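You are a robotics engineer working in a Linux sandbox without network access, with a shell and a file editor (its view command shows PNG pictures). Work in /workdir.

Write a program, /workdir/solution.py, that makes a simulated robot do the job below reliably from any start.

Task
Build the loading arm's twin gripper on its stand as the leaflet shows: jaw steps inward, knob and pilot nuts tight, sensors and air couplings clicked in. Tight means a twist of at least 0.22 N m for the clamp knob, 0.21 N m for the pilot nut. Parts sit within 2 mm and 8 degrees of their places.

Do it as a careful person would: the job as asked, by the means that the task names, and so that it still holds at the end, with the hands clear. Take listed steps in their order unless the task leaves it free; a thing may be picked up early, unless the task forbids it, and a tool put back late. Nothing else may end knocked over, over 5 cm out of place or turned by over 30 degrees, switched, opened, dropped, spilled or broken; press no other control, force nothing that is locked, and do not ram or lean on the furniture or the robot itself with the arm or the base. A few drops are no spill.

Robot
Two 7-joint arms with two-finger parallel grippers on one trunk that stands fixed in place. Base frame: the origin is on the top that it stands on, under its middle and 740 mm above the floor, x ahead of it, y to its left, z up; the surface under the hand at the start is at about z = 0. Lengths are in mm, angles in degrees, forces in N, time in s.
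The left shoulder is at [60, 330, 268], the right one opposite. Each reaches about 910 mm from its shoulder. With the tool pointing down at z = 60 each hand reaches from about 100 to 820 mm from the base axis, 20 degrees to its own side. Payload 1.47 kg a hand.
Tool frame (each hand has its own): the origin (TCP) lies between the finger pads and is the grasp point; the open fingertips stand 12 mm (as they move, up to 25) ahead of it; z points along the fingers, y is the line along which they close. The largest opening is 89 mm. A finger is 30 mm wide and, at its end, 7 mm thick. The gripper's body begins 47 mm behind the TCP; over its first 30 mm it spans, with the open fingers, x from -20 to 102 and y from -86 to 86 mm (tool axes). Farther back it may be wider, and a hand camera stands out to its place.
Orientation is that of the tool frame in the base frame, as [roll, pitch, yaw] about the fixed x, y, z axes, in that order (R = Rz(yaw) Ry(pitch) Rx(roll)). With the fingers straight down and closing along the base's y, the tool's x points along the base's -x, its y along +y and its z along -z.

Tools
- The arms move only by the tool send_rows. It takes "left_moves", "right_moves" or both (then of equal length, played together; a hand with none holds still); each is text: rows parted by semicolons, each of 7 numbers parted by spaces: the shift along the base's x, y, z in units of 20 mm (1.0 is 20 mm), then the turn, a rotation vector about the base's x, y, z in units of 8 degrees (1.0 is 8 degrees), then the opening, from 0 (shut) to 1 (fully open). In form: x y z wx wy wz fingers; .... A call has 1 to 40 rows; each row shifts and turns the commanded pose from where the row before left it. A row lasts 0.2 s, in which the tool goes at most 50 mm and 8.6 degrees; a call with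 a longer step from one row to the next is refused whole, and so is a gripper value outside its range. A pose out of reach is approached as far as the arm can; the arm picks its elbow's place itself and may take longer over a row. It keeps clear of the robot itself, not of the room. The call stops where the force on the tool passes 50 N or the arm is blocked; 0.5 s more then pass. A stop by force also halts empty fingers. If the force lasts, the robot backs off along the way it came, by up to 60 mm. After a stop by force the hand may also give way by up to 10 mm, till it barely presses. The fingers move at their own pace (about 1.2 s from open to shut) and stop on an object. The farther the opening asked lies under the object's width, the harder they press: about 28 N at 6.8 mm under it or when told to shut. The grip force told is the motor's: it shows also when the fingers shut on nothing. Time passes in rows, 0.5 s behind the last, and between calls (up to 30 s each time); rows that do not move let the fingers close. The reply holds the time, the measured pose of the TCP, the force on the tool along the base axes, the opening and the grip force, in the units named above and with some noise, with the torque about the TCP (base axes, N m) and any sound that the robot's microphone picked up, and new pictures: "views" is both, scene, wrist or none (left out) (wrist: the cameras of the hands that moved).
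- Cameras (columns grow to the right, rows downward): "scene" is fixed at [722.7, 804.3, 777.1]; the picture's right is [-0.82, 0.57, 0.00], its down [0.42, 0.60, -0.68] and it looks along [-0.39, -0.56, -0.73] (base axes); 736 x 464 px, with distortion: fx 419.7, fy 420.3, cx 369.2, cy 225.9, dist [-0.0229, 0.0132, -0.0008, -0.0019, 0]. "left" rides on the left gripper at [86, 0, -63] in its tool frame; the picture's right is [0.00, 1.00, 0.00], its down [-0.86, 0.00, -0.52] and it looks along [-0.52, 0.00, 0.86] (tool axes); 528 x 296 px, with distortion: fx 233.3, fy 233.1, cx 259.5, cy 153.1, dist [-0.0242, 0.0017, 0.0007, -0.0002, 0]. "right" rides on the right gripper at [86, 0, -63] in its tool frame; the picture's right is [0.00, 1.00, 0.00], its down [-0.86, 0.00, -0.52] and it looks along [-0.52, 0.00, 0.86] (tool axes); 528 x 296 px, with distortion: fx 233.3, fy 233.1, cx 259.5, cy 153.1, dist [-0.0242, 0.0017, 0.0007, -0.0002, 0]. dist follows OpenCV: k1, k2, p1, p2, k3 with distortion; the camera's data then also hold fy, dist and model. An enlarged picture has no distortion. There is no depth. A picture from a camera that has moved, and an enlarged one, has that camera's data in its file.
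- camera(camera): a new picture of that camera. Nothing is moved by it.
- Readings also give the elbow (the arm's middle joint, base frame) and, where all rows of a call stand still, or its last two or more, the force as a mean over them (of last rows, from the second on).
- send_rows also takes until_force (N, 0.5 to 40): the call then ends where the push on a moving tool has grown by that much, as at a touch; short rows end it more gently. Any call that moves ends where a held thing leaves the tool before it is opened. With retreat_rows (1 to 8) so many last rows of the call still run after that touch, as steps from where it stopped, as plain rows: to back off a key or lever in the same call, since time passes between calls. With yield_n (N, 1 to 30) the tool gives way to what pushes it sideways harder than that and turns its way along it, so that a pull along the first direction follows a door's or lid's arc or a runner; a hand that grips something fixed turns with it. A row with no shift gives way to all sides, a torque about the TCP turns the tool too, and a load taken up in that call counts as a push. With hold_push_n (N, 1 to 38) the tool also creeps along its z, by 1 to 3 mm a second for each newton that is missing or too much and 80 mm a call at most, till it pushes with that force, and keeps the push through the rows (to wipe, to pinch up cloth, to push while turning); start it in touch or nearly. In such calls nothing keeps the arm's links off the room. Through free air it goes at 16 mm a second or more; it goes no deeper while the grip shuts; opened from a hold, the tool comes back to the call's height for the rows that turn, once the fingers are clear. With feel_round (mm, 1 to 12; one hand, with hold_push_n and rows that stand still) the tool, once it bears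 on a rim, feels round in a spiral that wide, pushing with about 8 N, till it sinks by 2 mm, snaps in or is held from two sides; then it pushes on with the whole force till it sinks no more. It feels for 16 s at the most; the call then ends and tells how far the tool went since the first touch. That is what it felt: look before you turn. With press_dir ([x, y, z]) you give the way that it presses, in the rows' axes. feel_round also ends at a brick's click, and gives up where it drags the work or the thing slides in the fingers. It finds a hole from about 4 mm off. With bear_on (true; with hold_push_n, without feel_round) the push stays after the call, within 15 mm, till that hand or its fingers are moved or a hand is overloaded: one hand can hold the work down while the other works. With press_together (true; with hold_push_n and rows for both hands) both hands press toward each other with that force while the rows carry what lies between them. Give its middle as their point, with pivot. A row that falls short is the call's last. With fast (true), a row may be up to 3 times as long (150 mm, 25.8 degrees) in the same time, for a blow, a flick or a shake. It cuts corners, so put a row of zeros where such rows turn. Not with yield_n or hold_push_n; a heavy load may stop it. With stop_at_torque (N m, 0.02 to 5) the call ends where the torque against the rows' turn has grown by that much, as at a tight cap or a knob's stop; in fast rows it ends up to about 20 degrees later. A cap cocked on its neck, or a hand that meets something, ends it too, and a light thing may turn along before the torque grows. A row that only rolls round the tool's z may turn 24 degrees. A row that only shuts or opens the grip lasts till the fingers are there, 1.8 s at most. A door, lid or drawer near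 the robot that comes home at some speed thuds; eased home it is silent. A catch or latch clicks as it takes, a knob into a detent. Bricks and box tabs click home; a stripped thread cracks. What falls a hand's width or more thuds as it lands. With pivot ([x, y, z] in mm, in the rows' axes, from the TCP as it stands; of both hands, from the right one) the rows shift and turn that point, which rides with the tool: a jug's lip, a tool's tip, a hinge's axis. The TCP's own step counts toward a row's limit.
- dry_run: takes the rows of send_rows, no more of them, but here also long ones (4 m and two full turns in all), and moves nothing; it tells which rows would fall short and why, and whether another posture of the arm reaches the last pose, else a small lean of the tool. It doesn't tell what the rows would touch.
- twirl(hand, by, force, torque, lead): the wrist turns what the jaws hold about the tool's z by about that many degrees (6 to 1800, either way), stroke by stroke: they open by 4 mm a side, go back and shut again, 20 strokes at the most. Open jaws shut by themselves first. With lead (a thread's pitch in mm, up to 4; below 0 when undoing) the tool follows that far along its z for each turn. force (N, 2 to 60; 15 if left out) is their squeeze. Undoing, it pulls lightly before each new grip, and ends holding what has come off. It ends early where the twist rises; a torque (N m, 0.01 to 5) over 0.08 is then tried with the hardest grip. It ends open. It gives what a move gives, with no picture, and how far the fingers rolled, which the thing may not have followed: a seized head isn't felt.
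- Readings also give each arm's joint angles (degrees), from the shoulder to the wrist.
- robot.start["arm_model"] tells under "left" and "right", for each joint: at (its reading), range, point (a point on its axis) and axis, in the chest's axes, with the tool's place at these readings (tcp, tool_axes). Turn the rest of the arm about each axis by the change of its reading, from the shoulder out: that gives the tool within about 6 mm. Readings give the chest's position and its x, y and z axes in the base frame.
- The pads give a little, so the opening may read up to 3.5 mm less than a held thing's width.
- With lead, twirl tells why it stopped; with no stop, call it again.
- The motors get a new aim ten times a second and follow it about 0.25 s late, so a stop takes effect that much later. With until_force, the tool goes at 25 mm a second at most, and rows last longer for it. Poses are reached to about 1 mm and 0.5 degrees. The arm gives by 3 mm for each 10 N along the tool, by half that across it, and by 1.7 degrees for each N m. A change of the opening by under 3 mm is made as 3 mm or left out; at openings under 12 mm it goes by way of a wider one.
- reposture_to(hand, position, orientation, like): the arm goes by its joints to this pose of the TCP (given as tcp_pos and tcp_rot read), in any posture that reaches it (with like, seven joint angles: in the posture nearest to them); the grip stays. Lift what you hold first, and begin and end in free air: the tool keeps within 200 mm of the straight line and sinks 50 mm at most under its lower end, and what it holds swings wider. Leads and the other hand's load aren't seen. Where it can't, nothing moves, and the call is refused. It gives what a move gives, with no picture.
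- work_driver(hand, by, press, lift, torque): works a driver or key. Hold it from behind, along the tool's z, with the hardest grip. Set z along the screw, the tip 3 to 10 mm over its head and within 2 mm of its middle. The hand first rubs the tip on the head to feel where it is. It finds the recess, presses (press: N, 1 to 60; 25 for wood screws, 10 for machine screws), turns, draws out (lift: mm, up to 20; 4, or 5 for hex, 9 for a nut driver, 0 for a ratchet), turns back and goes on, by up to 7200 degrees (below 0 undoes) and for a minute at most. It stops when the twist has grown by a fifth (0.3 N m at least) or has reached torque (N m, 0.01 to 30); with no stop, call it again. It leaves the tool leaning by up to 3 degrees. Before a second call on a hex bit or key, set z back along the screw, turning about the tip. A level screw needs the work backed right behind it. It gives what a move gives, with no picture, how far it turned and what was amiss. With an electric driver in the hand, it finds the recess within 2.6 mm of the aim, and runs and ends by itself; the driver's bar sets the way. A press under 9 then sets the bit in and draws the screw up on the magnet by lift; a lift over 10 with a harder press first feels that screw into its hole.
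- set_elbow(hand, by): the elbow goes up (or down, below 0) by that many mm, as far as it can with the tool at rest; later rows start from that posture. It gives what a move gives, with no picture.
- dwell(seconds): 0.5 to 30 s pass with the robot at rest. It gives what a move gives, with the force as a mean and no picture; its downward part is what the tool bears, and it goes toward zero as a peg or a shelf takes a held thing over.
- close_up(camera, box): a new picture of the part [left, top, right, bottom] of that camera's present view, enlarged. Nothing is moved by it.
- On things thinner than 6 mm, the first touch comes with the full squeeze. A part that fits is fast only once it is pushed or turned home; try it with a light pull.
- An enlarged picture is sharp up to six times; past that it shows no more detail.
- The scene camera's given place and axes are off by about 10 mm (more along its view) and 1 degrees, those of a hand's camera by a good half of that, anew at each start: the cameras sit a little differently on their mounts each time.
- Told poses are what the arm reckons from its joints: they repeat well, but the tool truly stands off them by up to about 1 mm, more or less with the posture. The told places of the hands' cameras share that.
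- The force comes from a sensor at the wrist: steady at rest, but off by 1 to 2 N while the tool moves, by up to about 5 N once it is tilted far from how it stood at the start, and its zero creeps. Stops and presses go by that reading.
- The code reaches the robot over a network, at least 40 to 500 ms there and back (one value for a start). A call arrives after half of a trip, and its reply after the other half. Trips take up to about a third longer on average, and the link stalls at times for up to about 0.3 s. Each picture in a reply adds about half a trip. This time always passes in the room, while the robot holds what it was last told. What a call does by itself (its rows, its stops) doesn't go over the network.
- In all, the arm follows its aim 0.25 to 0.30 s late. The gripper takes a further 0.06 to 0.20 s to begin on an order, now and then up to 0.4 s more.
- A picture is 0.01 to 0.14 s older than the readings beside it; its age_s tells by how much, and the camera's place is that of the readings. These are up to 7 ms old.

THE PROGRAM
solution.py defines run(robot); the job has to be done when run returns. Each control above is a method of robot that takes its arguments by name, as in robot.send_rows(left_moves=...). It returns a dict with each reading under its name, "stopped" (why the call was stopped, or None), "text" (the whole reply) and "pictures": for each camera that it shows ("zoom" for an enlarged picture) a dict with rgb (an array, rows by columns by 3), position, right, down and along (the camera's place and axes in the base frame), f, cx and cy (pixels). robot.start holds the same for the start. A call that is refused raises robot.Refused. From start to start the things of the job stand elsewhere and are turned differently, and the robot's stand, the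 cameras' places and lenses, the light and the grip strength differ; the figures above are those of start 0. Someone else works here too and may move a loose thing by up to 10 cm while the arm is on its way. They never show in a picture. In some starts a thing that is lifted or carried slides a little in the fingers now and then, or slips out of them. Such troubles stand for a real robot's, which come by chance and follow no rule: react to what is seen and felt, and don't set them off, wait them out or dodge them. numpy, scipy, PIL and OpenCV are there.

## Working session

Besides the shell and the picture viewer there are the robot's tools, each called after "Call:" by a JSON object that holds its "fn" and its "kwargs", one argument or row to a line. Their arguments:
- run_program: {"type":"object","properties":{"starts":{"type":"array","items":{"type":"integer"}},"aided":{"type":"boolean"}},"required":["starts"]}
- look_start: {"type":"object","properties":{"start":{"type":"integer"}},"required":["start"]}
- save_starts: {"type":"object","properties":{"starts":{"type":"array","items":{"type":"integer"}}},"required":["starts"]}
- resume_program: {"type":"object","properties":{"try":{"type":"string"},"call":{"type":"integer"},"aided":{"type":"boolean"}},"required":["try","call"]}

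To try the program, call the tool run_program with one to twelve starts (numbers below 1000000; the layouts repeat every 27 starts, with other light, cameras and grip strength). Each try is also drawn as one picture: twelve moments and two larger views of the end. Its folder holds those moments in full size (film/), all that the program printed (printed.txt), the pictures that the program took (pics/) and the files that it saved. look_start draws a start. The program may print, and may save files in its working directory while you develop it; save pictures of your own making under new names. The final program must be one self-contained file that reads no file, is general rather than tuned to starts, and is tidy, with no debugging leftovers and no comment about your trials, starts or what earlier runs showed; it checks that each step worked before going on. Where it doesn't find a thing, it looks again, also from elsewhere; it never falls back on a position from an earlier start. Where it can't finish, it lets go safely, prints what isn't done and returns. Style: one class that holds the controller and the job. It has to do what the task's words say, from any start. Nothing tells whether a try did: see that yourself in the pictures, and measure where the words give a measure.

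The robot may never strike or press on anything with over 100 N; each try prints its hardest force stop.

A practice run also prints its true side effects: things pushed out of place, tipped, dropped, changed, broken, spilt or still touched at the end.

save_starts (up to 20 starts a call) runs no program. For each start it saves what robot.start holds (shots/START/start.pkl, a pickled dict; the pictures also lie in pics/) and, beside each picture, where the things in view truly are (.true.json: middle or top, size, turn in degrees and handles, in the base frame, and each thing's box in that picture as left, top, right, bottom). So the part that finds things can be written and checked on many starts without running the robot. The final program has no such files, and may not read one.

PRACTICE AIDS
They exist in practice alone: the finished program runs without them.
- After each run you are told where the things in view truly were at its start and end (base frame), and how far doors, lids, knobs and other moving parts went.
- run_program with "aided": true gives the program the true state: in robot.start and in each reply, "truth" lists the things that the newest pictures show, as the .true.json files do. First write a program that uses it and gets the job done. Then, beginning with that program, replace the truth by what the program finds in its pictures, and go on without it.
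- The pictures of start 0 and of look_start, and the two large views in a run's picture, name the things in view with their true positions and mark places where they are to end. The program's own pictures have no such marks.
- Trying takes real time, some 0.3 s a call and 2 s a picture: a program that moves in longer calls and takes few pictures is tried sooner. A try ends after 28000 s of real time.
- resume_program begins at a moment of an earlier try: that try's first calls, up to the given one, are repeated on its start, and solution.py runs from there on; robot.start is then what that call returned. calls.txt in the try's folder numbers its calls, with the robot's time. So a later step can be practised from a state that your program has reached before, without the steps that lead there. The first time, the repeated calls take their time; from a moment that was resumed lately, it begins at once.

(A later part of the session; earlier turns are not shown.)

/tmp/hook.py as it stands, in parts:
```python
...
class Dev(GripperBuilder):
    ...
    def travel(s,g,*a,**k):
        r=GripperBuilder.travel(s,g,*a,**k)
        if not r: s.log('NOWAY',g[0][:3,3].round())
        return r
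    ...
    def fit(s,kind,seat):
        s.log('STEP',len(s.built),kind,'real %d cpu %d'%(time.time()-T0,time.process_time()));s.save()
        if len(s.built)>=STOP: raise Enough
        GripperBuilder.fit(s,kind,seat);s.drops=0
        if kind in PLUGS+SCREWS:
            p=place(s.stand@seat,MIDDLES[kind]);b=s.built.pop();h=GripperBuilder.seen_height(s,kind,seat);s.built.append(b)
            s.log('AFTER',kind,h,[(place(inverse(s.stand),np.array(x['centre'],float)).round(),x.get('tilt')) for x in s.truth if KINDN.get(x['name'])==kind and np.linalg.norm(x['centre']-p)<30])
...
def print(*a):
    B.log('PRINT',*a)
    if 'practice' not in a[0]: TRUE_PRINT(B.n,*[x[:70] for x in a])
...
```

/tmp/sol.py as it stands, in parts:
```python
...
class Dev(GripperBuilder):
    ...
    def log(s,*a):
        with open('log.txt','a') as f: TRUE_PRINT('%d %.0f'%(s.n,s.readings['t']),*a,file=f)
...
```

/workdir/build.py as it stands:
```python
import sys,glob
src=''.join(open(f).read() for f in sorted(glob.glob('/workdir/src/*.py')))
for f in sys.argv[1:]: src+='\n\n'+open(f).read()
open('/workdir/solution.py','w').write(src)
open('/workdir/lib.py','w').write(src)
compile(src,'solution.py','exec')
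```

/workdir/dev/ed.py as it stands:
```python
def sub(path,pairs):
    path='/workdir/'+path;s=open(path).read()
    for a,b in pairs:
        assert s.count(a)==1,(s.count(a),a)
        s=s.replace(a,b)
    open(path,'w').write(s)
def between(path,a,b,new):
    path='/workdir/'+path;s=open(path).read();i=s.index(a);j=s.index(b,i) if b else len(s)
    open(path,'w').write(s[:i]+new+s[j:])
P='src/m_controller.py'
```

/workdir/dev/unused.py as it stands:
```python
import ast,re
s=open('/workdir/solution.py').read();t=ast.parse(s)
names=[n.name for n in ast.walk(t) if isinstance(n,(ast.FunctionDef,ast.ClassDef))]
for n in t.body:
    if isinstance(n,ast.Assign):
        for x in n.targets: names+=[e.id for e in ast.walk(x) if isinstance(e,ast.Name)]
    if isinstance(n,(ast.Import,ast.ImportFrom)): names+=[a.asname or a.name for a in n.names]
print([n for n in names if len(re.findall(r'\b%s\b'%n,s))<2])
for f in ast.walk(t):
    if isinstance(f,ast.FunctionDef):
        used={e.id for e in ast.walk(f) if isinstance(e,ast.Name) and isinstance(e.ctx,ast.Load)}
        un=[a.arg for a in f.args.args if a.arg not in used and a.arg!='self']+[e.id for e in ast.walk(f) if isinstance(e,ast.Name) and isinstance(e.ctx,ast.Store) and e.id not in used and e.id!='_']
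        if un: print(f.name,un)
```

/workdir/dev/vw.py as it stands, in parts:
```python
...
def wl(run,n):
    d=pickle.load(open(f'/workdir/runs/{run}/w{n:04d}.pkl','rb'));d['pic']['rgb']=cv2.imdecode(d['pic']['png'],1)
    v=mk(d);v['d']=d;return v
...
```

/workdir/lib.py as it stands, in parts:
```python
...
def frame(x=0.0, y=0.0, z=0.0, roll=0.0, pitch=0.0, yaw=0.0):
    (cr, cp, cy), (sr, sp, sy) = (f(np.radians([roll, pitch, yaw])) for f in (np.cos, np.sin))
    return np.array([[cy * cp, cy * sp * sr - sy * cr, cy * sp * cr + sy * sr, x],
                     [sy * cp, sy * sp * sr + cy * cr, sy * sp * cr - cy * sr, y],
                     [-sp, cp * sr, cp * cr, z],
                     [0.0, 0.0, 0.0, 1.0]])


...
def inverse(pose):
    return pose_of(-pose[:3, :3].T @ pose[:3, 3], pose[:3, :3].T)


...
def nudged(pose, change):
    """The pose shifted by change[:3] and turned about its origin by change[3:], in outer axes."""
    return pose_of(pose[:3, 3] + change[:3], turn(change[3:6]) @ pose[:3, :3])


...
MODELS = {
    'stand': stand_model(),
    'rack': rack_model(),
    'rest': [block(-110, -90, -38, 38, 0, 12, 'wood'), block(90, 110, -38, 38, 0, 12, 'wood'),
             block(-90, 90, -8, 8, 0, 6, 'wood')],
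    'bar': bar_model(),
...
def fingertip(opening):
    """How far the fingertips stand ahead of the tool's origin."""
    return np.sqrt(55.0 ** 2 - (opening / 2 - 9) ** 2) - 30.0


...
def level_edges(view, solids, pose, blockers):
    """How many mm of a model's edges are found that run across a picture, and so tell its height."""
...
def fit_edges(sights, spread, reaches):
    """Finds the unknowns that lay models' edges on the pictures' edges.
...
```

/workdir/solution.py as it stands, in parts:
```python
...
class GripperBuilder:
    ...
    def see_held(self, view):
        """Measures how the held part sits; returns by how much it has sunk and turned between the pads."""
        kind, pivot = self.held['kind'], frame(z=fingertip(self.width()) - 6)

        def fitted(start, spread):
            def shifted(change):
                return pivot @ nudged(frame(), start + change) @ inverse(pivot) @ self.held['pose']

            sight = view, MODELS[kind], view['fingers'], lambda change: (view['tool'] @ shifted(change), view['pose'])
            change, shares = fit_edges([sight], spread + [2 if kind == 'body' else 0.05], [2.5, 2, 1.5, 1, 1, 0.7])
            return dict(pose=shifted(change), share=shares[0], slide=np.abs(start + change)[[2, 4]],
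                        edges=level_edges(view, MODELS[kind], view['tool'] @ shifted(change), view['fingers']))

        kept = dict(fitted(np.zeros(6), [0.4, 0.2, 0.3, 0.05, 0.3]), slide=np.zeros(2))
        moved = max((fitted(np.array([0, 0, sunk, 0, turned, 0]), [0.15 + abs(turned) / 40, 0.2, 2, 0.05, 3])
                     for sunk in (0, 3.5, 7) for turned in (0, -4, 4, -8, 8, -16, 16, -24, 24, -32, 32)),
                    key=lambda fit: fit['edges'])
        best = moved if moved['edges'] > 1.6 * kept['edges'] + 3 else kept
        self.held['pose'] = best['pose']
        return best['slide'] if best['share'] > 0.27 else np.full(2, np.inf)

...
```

View /workdir/v/a.png

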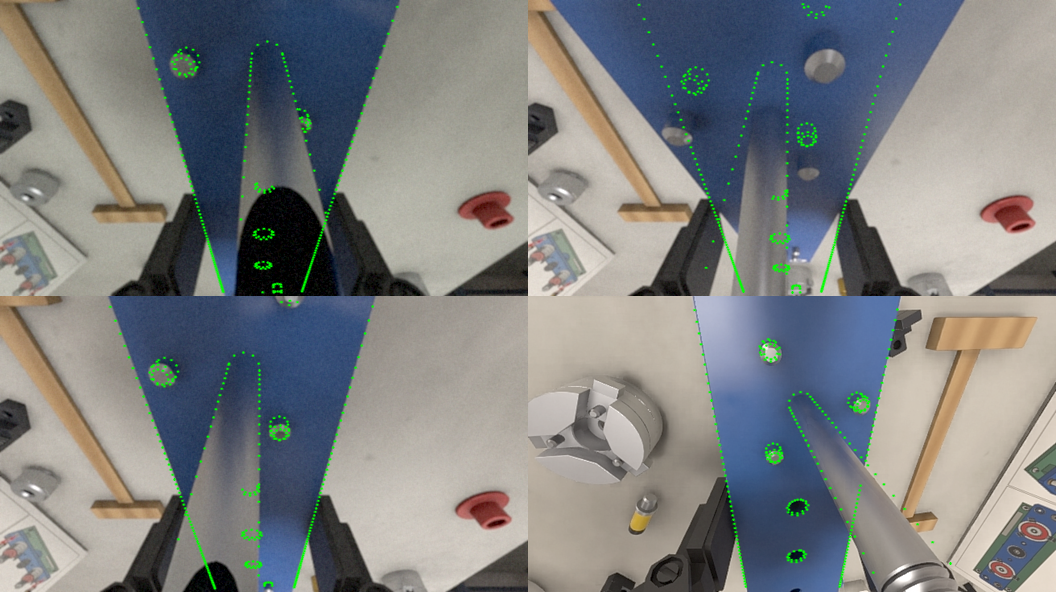

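```bash
cd /workdir && nproc && grep -n "def edge_points" -A48 src/a_geometry.py; grep -n "def hidden_by" -A22 src/a_geometry.py; ls runs | sed 's/_start.*//' | uniq -c | tr '\n' ' '; grep -h "HELD" runs/0{19,20,22,28}_*/log.txt | awk '{print ($4=="SLID")}' | sort | uniq -c; grep "HELD SLID" runs/0{19,2*}_*/log.txt | cut -c1-150
```

```text
2
194:def edge_points(solids, eye, spacing):
195-    """Points on the edges and outlines of a model that the eye sees, and their directions."""
196-    points, directions = [], []
197-    for solid in solids:
198-        shape, lines, arcs = solid['shape'], [], []
199-        if solid['round']:
200-            x, y, z = place(inverse(solid['pose']), eye)
201-            for radius, height in shape:
202-                count = max(10, int(2 * np.pi * radius / spacing))
203-                ring = np.exp(2j * np.pi * np.arange(count) / count)
204-                arcs.append(np.c_[radius * ring.real, radius * ring.imag, np.full(count, height),
205-                                  -ring.imag, ring.real, np.zeros(count)])
206-            for (r0, z0), (r1, z1) in zip(shape, shape[1:]):
207-                cosine = (r0 + (r1 - r0) * (z - z0) / (z1 - z0)) / (np.hypot(x, y) + 1e-9)
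208-                if solid['colour'] and abs(cosine) < 1:
209-                    for angle in np.arctan2(y, x) + np.arccos(cosine) * np.array([1, -1]):
210-                        c, s = np.cos(angle), np.sin(angle)
211-                        lines.append((r0 * c, r0 * s, z0, r1 * c, r1 * s, z1))
212-        else:
213-            low, high = solid['low'][2], solid['high'][2]
214-            sides = unit(np.roll(shape, -1, 0) - shape)
215-            for a, b, bend in zip(shape, np.roll(shape, -1, 0), (sides * np.roll(sides, 1, 0)).sum(1)):
216-                lines += [(*a, low, *b, low), (*a, high, *b, high)] + [(*a, low, *a, high)] * int(bend < 0.8)
217-        if lines:
218-            start, way = np.hsplit(np.array(lines), 2)
219-            way = way - start
220-            counts = np.round(np.linalg.norm(way, axis=1) / spacing).astype(int)
221-            index = np.repeat(np.arange(len(lines)), counts)
222-            share = (np.arange(len(index)) - (np.cumsum(counts) - counts)[index] + 0.5) / counts[index]
223-            arcs.append(np.c_[start[index] + share[:, None] * way[index], unit(way[index])])
224-        found = np.vstack(arcs)
225-        points.append(place(solid['pose'], found[:, :3]))
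226-        directions.append(found[:, 3:] @ solid['pose'][:3, :3].T)
227-    points, directions = np.vstack(points), np.vstack(directions)
228-    for steps in (np.array([0.4, 0.9, 1.6, 2.6]), np.r_[4:20:2.0, 20:64:4.0]):
229-        rays = points[:, None] + steps[:, None] * unit(eye - points)[:, None]
230-        seen = ~within(solids, rays.reshape(-1, 3)).reshape(-1, len(steps)).any(1)
231-        points, directions = points[seen], directions[seen]
232-    return points, directions
233-
234-
159:def hidden_by(boxes, points, eye):
160-    """Which points have one of the bounding shapes between them and the eye."""
161-    if not len(boxes) or not len(points):
162-        return np.zeros(len(points), bool)
163-    start = in_bounds_axes(boxes, points)
164-    way = in_bounds_axes(boxes, eye[None]) - start + 1e-9
165-    half = boxes[:, None, 12:15]
166-    ends = np.stack([(-half - start) / way, (half - start) / way])
167-    enter, leave = ends.min(0).max(2), ends.max(0).min(2)
168-    a, b = (way[..., :2] ** 2).sum(2), (start[..., :2] * way[..., :2]).sum(2)
169-    root = np.sqrt(np.maximum(b * b - a * ((start[..., :2] ** 2).sum(2) - half[..., 0] ** 2), 0))
170-    rounds = boxes[:, 15:16] > 0
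171-    enter = np.where(rounds, np.maximum(enter, (-b - root) / a), enter)
172-    leave = np.where(rounds, np.minimum(leave, (-b + root) / a), leave)
173-    return (np.minimum(leave, 1) - np.maximum(enter, 0) > 0.006).any(0)
174-
175-
176-def within(solids, points, skin=0.15):
177-    """Which points lie in the material of a model; holes count after the solids before them."""
178-    full = np.zeros(len(points), bool)
179-    for solid in solids:
180-        margin = skin if solid['colour'] else -skin
181-        local = place(inverse(solid['pose']), points)
      1 002       1 003       1 004       1 005       1 006       4 007       2 008       4 009       1 010       1 011       8 012       2 013      12 014      12 015       1 016       1 017       3 018      11 019      12 020       1 021      12 022      12 023      12 028     584 0
     23 1
runs/019_start11/log.txt:135 440 HELD SLID [3.15 1.32] [-0.3  0.2  3.1] [0.  1.3 2.6] 0.52
runs/019_start11/log.txt:153 482 HELD SLID [2.86 0.98] [-0.2  0.3  2.9] [0. 1. 3.] 0.57
runs/019_start14/log.txt:399 893 HELD SLID [ 0.79 16.88] [0.  0.  0.8] [  0.  -16.9  -0. ] 0.63
runs/019_start2/log.txt:184 507 HELD SLID [3.55 0.7 ] [-0.1 -0.3  3.5] [-0.   0.7 -3.5] 0.48
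runs/019_start8/log.txt:83 158 HELD SLID [0.14 3.91] [-0.1 -0.1  0.1] [0.  3.9 0. ] 0.60
runs/019_start8/log.txt:621 1398 HELD SLID [2.7  1.02] [-0.1 -0.   2.7] [-0.  1. -0.] 0.67
runs/020_start54/log.txt:179 581 HELD SLID [1.4  0.66] [-0.   0.  -1.4] [-0.   0.7  0. ] 0.73
runs/020_start54/log.txt:212 663 HELD SLID [1.45 1.6 ] [-0.   0.  -1.4] [ 0.  -1.6 -0. ] 0.55
runs/020_start61/log.txt:245 729 HELD SLID [8.18 1.31] [ 0.  -0.1  8.2] [0.  1.3 0. ] 0.71
runs/020_start61/log.txt:420 1165 HELD SLID [1.12 0.11] [-0.   0.  -1.1] [0.  0.1 0. ] 0.59
runs/020_start68/log.txt:304 847 HELD SLID [3.74 8.7 ] [ 0.  -0.   3.7] [0.  8.7 0. ] 0.46
runs/020_start69/log.txt:749 2196 HELD SLID [2.59 5.22] [-0.  -0.1  2.6] [ 0.  -5.2  0. ] 0.62
runs/020_start72/log.txt:388 937 HELD SLID [5.16 0.25] [ 0.  -0.2  5.2] [ 0.  -0.2 -0. ] 0.41
runs/020_start72/log.txt:407 984 HELD SLID [7.65 7.45] [ 0.  -0.   7.7] [-0.   7.4  0. ] 0.47
runs/020_start72/log.txt:535 1204 HELD SLID [4.68 0.29] [ 0.  -0.1  4.7] [ 0.  -0.3  0. ] 0.34
runs/022_start108/log.txt:239 673 HELD SLID [1.28 2.22] [-0.   0.   1.3] [ 0.  -2.2 -0. ] 0.56
runs/022_start108/log.txt:282 780 HELD SLID [ 2.95 22.43] [ 0.1 -0.1  2.9] [  0.  -22.4   0. ] 0.54
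runs/022_start123/log.txt:337 916 HELD SLID [1.48 0.51] [-0.  -0.  -1.5] [ 0.  -0.5 -0. ] 0.60
runs/022_start123/log.txt:379 998 HELD SLID [1.27 2.91] [-0.  -0.  -1.3] [ 0.  -2.9  0. ] 0.55
runs/022_start126/log.txt:511 1543 HELD SLID [3.79 0.25] [0.  0.  3.8] [-0.   0.2 -0. ] 0.47
runs/022_start94/log.txt:126 219 HELD SLID [8.84 7.41] [ 0.1 -0.   8.8] [-0.  -7.4  0. ] 0.36
runs/028_start6002/log.txt:95 165 HELD SLID [inf inf] [-0.3 -0.   7.1] [-0.  32.1 -0. ] 0.16
runs/028_start6029/log.txt:91 178 HELD SLID [ 6.02 16.35] [ 0.3 -0.1  6. ] [-0.  16.3 -0. ] 0.42
```

```bash
cd /workdir && cat > /tmp/t2.py <<'E'
from vw import *
import re,sys,os
def both(v):
    h=v['d']['held'];kind,pivot=h['kind'],frame(z=fingertip(v['opening'])-6)
    def fitted(start, spread):
        def shifted(change):
            return pivot @ nudged(frame(), start + change) @ inverse(pivot) @ h['pose']
        sight = v, MODELS[kind], v['fingers'], lambda change: (v['tool'] @ shifted(change), v['pose'])
        change, shares = fit_edges([sight], spread + [2 if kind == 'body' else 0.05], [2.5, 2, 1.5, 1, 1, 0.7])
        return dict(pose=shifted(change), share=shares[0], slide=np.abs(start + change)[[2, 4]],
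                    edges=level_edges(v, MODELS[kind], v['tool'] @ shifted(change), v['fingers']))
    kept = dict(fitted(np.zeros(6), [0.4, 0.2, 0.3, 0.05, 0.3]), slide=np.zeros(2))
    ms=[fitted(np.array([0, 0, sunk, 0, turned, 0]), [0.15 + abs(turned) / 40, 0.2, 2, 0.05, 3]) for sunk in (0, 3.5, 7) for turned in (0, -4, 4, -8, 8, -16, 16, -24, 24, -32, 32)]
    return kept,ms
for f in sorted(glob.glob('runs/01[459]_*/log.txt')+glob.glob('runs/02[028]_*/log.txt')):
    run=f.split('/')[1];first=True
    for l in open(f):
        if ' HELD ' in l:
            n=int(l.split()[0])
            if not os.path.exists(f'runs/{run}/w{n:04d}.pkl'): continue
            if 'SLID' in l or first:
                try:
                    v=wl(run,n);kind=v['d']['held']['kind']
                    first=False
                    if 'SLID' not in l and (kind!='bar' or run<'019'): continue
                    k,ms=both(v);m=max(ms,key=lambda f:f['edges'])
                    print(run,n,kind,'kept %.2f %.1f moved %.2f %.1f'%(k['share'],k['edges'],m['share'],m['edges']),m['slide'],'SLID' if m['edges']>1.6*k['edges']+3 else '',v['d']['held']['pose'][:3,3].round() if kind=='bar' else '',flush=True)
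                except Exception as e: print(run,n,repr(e))
E
time ./py /tmp/t2.py
```

```text
015_start2 279 jaw kept 0.36 2.2 moved 0.50 18.5 [4.6  7.24] SLID 
015_start2 384 jaw kept 0.32 1.7 moved 0.47 17.3 [ 1.18 23.26] SLID 
015_start27 358 cover kept 0.34 30.0 moved 0.57 69.4 [3.74 0.09] SLID 
015_start30 283 jaw kept 0.51 11.3 moved 0.59 21.1 [0.92 0.3 ] SLID 
015_start30 299 jaw kept 0.45 3.8 moved 0.60 29.8 [1.37 6.88] SLID 
015_start31 323 jaw kept 0.48 4.1 moved 0.45 16.5 [ 5.93 24.1 ] SLID 
015_start37 174 piston kept 0.47 19.4 moved 0.74 50.6 [1.85 2.  ] SLID 
015_start37 754 jaw kept 0.43 8.3 moved 0.50 24.1 [ 6.12 32.56] SLID 
015_start46 126 knob kept 0.20 1.3 moved 0.56 50.5 [5.83 3.46] SLID 
015_start8 78 bar kept 0.19 6.8 moved 0.43 28.2 [1.45 9.12] SLID [-40.   1.  21.]
019_start0 83 bar kept 0.56 20.0 moved 0.58 25.1 [0.56 0.09]  [-8. -0. 27.]
019_start10 85 bar kept 0.66 43.3 moved 0.65 48.8 [0.06 0.23]  [-9. -0. 28.]
019_start11 88 bar kept 0.67 28.7 moved 0.65 28.7 [0.05 0.19]  [-9. -0. 27.]
019_start11 135 body kept 0.38 38.0 moved 0.53 77.9 [3.15 1.32] SLID 
019_start11 153 body kept 0.42 45.9 moved 0.57 83.4 [2.86 0.98] SLID 
019_start13 96 bar kept 0.65 37.9 moved 0.63 37.2 [0.19 0.34]  [-8. -0. 27.]
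019_start14 84 bar kept 0.59 20.2 moved 0.48 18.2 [0.25 1.12]  [-8. -0. 27.]
019_start14 399 jaw kept 0.47 14.6 moved 0.63 30.2 [ 0.79 16.88] SLID 
019_start2 93 bar kept 0.60 29.9 moved 0.62 32.7 [0.37 0.13]  [-9. -0. 26.]
019_start2 184 body kept 0.27 25.6 moved 0.48 81.1 [3.55 0.7 ] SLID 
019_start3 89 bar kept 0.74 38.7 moved 0.73 37.5 [0.26 0.23]  [-10.  -0.  28.]
019_start4 80 bar kept 0.73 36.4 moved 0.77 39.3 [0.68 0.19]  [31. -1. 21.]
019_start6 88 bar kept 0.73 27.8 moved 0.71 28.0 [0.14 0.3 ]  [-9. -0. 27.]
019_start7 92 bar kept 0.53 29.3 moved 0.55 29.9 [0.36 0.17]  [-9. -0. 28.]
019_start8 83 bar kept 0.26 13.0 moved 0.60 40.5 [0.14 3.91] SLID [-40.   1.  21.]
019_start8 621 cover kept 0.45 46.1 moved 0.66 89.6 [2.7  1.02] SLID 
020_start54 81 bar kept 0.67 16.6 moved 0.26 15.7 [0.42 5.86]  [-8. -0. 27.]
020_start54 179 piston kept 0.52 19.7 moved 0.73 41.2 [1.4  0.66] SLID 
020_start54 212 jaw kept 0.53 16.4 moved 0.55 31.6 [1.45 1.6 ] SLID 
020_start57 86 bar kept 0.70 38.0 moved 0.66 34.3 [0.1  0.21]  [-9. -0. 27.]
020_start58 83 bar kept 0.61 39.3 moved 0.56 38.5 [0.05 0.69]  [-30.  -1.  18.]
020_start59 89 bar kept 0.72 33.9 moved 0.73 34.4 [0.04 0.01]  [-9. -0. 27.]
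020_start61 96 bar kept 0.74 36.6 moved 0.66 34.7 [0.02 0.79]  [-9. -0. 27.]
020_start61 245 piston kept 0.33 10.5 moved 0.72 55.2 [8.18 1.31] SLID 
020_start61 420 jaw kept 0.51 11.1 moved 0.60 21.0 [1.12 0.11] SLID 
020_start65 89 bar kept 0.56 25.5 moved 0.23 36.8 [ 2.99 15.89]  [-10.  -0.  27.]
020_start66 85 bar kept 0.69 32.3 moved 0.69 33.1 [0.04 0.28]  [-9. -0. 28.]
020_start68 83 bar kept 0.72 28.9 moved 0.74 30.1 [0.33 0.19]  [-9. -0. 28.]
020_start68 304 jaw kept 0.31 2.9 moved 0.46 30.2 [3.74 8.7 ] SLID 
020_start69 89 bar kept 0.67 39.5 moved 0.67 35.4 [0.   0.07]  [-9. -0. 27.]
020_start69 749 coupling kept 0.43 16.4 moved 0.62 32.5 [2.59 5.22] SLID 
020_start70 90 bar kept 0.72 27.7 moved 0.71 27.4 [0.06 0.18]  [-9. -0. 27.]
020_start71 92 bar kept 0.68 25.3 moved 0.67 24.0 [0.21 0.04]  [-9. -0. 27.]
020_start72 89 bar kept 0.59 32.8 moved 0.54 29.7 [0.34 0.31]  [-9. -0. 28.]
020_start72 388 jaw kept 0.38 4.1 moved 0.41 14.6 [5.16 0.25] SLID 
020_start72 407 jaw kept 0.39 2.8 moved 0.48 19.4 [7.65 7.45] SLID 
020_start72 535 jaw kept 0.27 5.1 moved 0.35 15.2 [4.68 0.29] SLID 
022_start100 81 bar kept 0.63 32.3 moved 0.62 37.5 [0.13 0.21]  [-9. -0. 27.]
022_start108 81 bar kept 0.70 29.7 moved 0.71 30.0 [0.01 0.36]  [-10.  -0.  27.]
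022_start108 239 jaw kept 0.43 9.9 moved 0.57 26.0 [1.28 2.22] SLID 
022_start108 282 jaw kept 0.44 11.5 moved 0.54 23.5 [ 2.95 22.43] SLID 
022_start112 80 bar kept 0.63 39.8 moved 0.64 41.3 [0.33 0.07]  [-31.  -1.  18.]
022_start123 89 bar kept 0.58 23.3 moved 0.21 29.2 [ 0.36 23.88]  [-9. -0. 27.]
022_start123 337 jaw kept 0.35 -1.0 moved 0.61 22.8 [1.48 0.51] SLID 
022_start123 379 jaw kept 0.48 8.7 moved 0.56 20.9 [1.27 2.91] SLID 
022_start126 89 bar kept 0.68 30.6 moved 0.67 29.1 [0.14 0.44]  [-2.  0. 27.]
022_start126 511 coupling kept 0.34 17.6 moved 0.46 31.7 [3.79 0.25] SLID 
022_start82 86 bar kept 0.66 21.4 moved 0.18 21.9 [ 3.33 31.89]  [-9. -0. 27.]
022_start83 95 bar kept 0.67 26.3 moved 0.67 25.5 [0.06 0.05]  [-9. -0. 28.]
022_start87 89 bar kept 0.64 47.8 moved 0.64 52.1 [0.11 0.3 ]  [-9. -0. 27.]
022_start89 87 bar kept 0.48 24.0 moved 0.12 32.5 [ 6.98 31.96]  [-9. -0. 29.]
022_start90 85 bar kept 0.63 24.6 moved 0.61 26.3 [0.05 0.87]  [-8. -0. 27.]
022_start91 82 bar kept 0.74 31.7 moved 0.75 33.5 [0.06 0.35]  [-9. -0. 27.]
022_start94 92 bar kept 0.50 21.0 moved 0.50 21.8 [0.59 0.75]  [-9. -0. 28.]
022_start94 126 knob kept 0.16 0.1 moved 0.36 20.0 [8.84 7.41] SLID 
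028_start21 89 bar kept 0.66 35.7 moved 0.67 35.7 [0.26 0.17]  [-10.  -0.  27.]
028_start22 95 bar kept 0.69 36.9 moved 0.69 38.3 [0.21 0.16]  [-10.  -0.  27.]
028_start23 99 bar kept 0.62 20.9 moved 0.52 20.8 [0.19 0.83]  [-9. -0. 27.]
028_start26 89 bar kept 0.67 22.8 moved 0.67 22.7 [0.04 0.01]  [-8. -0. 27.]
028_start6002 95 bar kept 0.43 17.3 moved 0.15 33.5 [ 7.13 32.08] SLID [-9. -0. 29.]
028_start6012 91 bar kept 0.72 34.7 moved 0.68 34.2 [0.5  0.27]  [-3.  0. 28.]
028_start6017 99 bar kept 0.62 30.3 moved 0.47 29.5 [0.69 1.36]  [-9. -0. 28.]
028_start6020 97 bar kept 0.54 30.9 moved 0.55 30.7 [0.56 0.59]  [-9. -0. 27.]
028_start6025 81 bar kept 0.67 41.5 moved 0.63 42.8 [0.05 0.82]  [-31.  -1.  21.]
028_start6028 91 bar kept 0.72 33.3 moved 0.71 31.8 [0.07 0.15]  [-9. -0. 27.]
028_start6029 91 bar kept 0.14 -0.4 moved 0.41 57.2 [ 6.02 16.35] SLID [-10.  -0.  30.]
028_start6033 94 bar kept 0.72 30.3 moved 0.73 29.0 [0.05 0.14]  [-9. -0. 27.]
real	1m45.220s
user	1m44.945s
sys	0m0.116s
```

```bash
cd /workdir && cat > /tmp/e.py <<'E'
from ed import *
sub(P,[("""        moved = max((fitted(np.array([0, 0, sunk, 0, turned, 0]), [0.15 + abs(turned) / 40, 0.2, 2, 0.05, 3])
                     for sunk in (0, 3.5, 7) for turned in (0, -4, 4, -8, 8, -16, 16, -24, 24, -32, 32)),
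                    key=lambda fit: fit['edges'])
""","""        others = (fitted(np.array([0, 0, sunk, 0, turned, 0]), [0.15 + abs(turned) / 40, 0.2, 2, 0.05, 3])
                  for sunk in (0, 3.5, 7) for turned in (0, -4, 4, -8, 8, -16, 16, -24, 24, -32, 32))
        moved = max((fit for fit in others if fit['share'] > 0.75 * kept['share']),
                    key=lambda fit: fit['edges'], default=kept)
""")])
E
./py /tmp/e.py && sed -i "s/if not r: s.log('NOWAY',g\[0\]\[:3,3\].round())/if not r: s.log('NOWAY',len(g) and g[0][:3,3].round())/" dev/hook.py && ./py build.py && grep -c "class Dev" solution.py; awk 'length>120' solution.py | wc -l; ./py dev/unused.py; ./py -c "import solution" ; cp -r src src_029
```

```text
0
0
['__init__']
```

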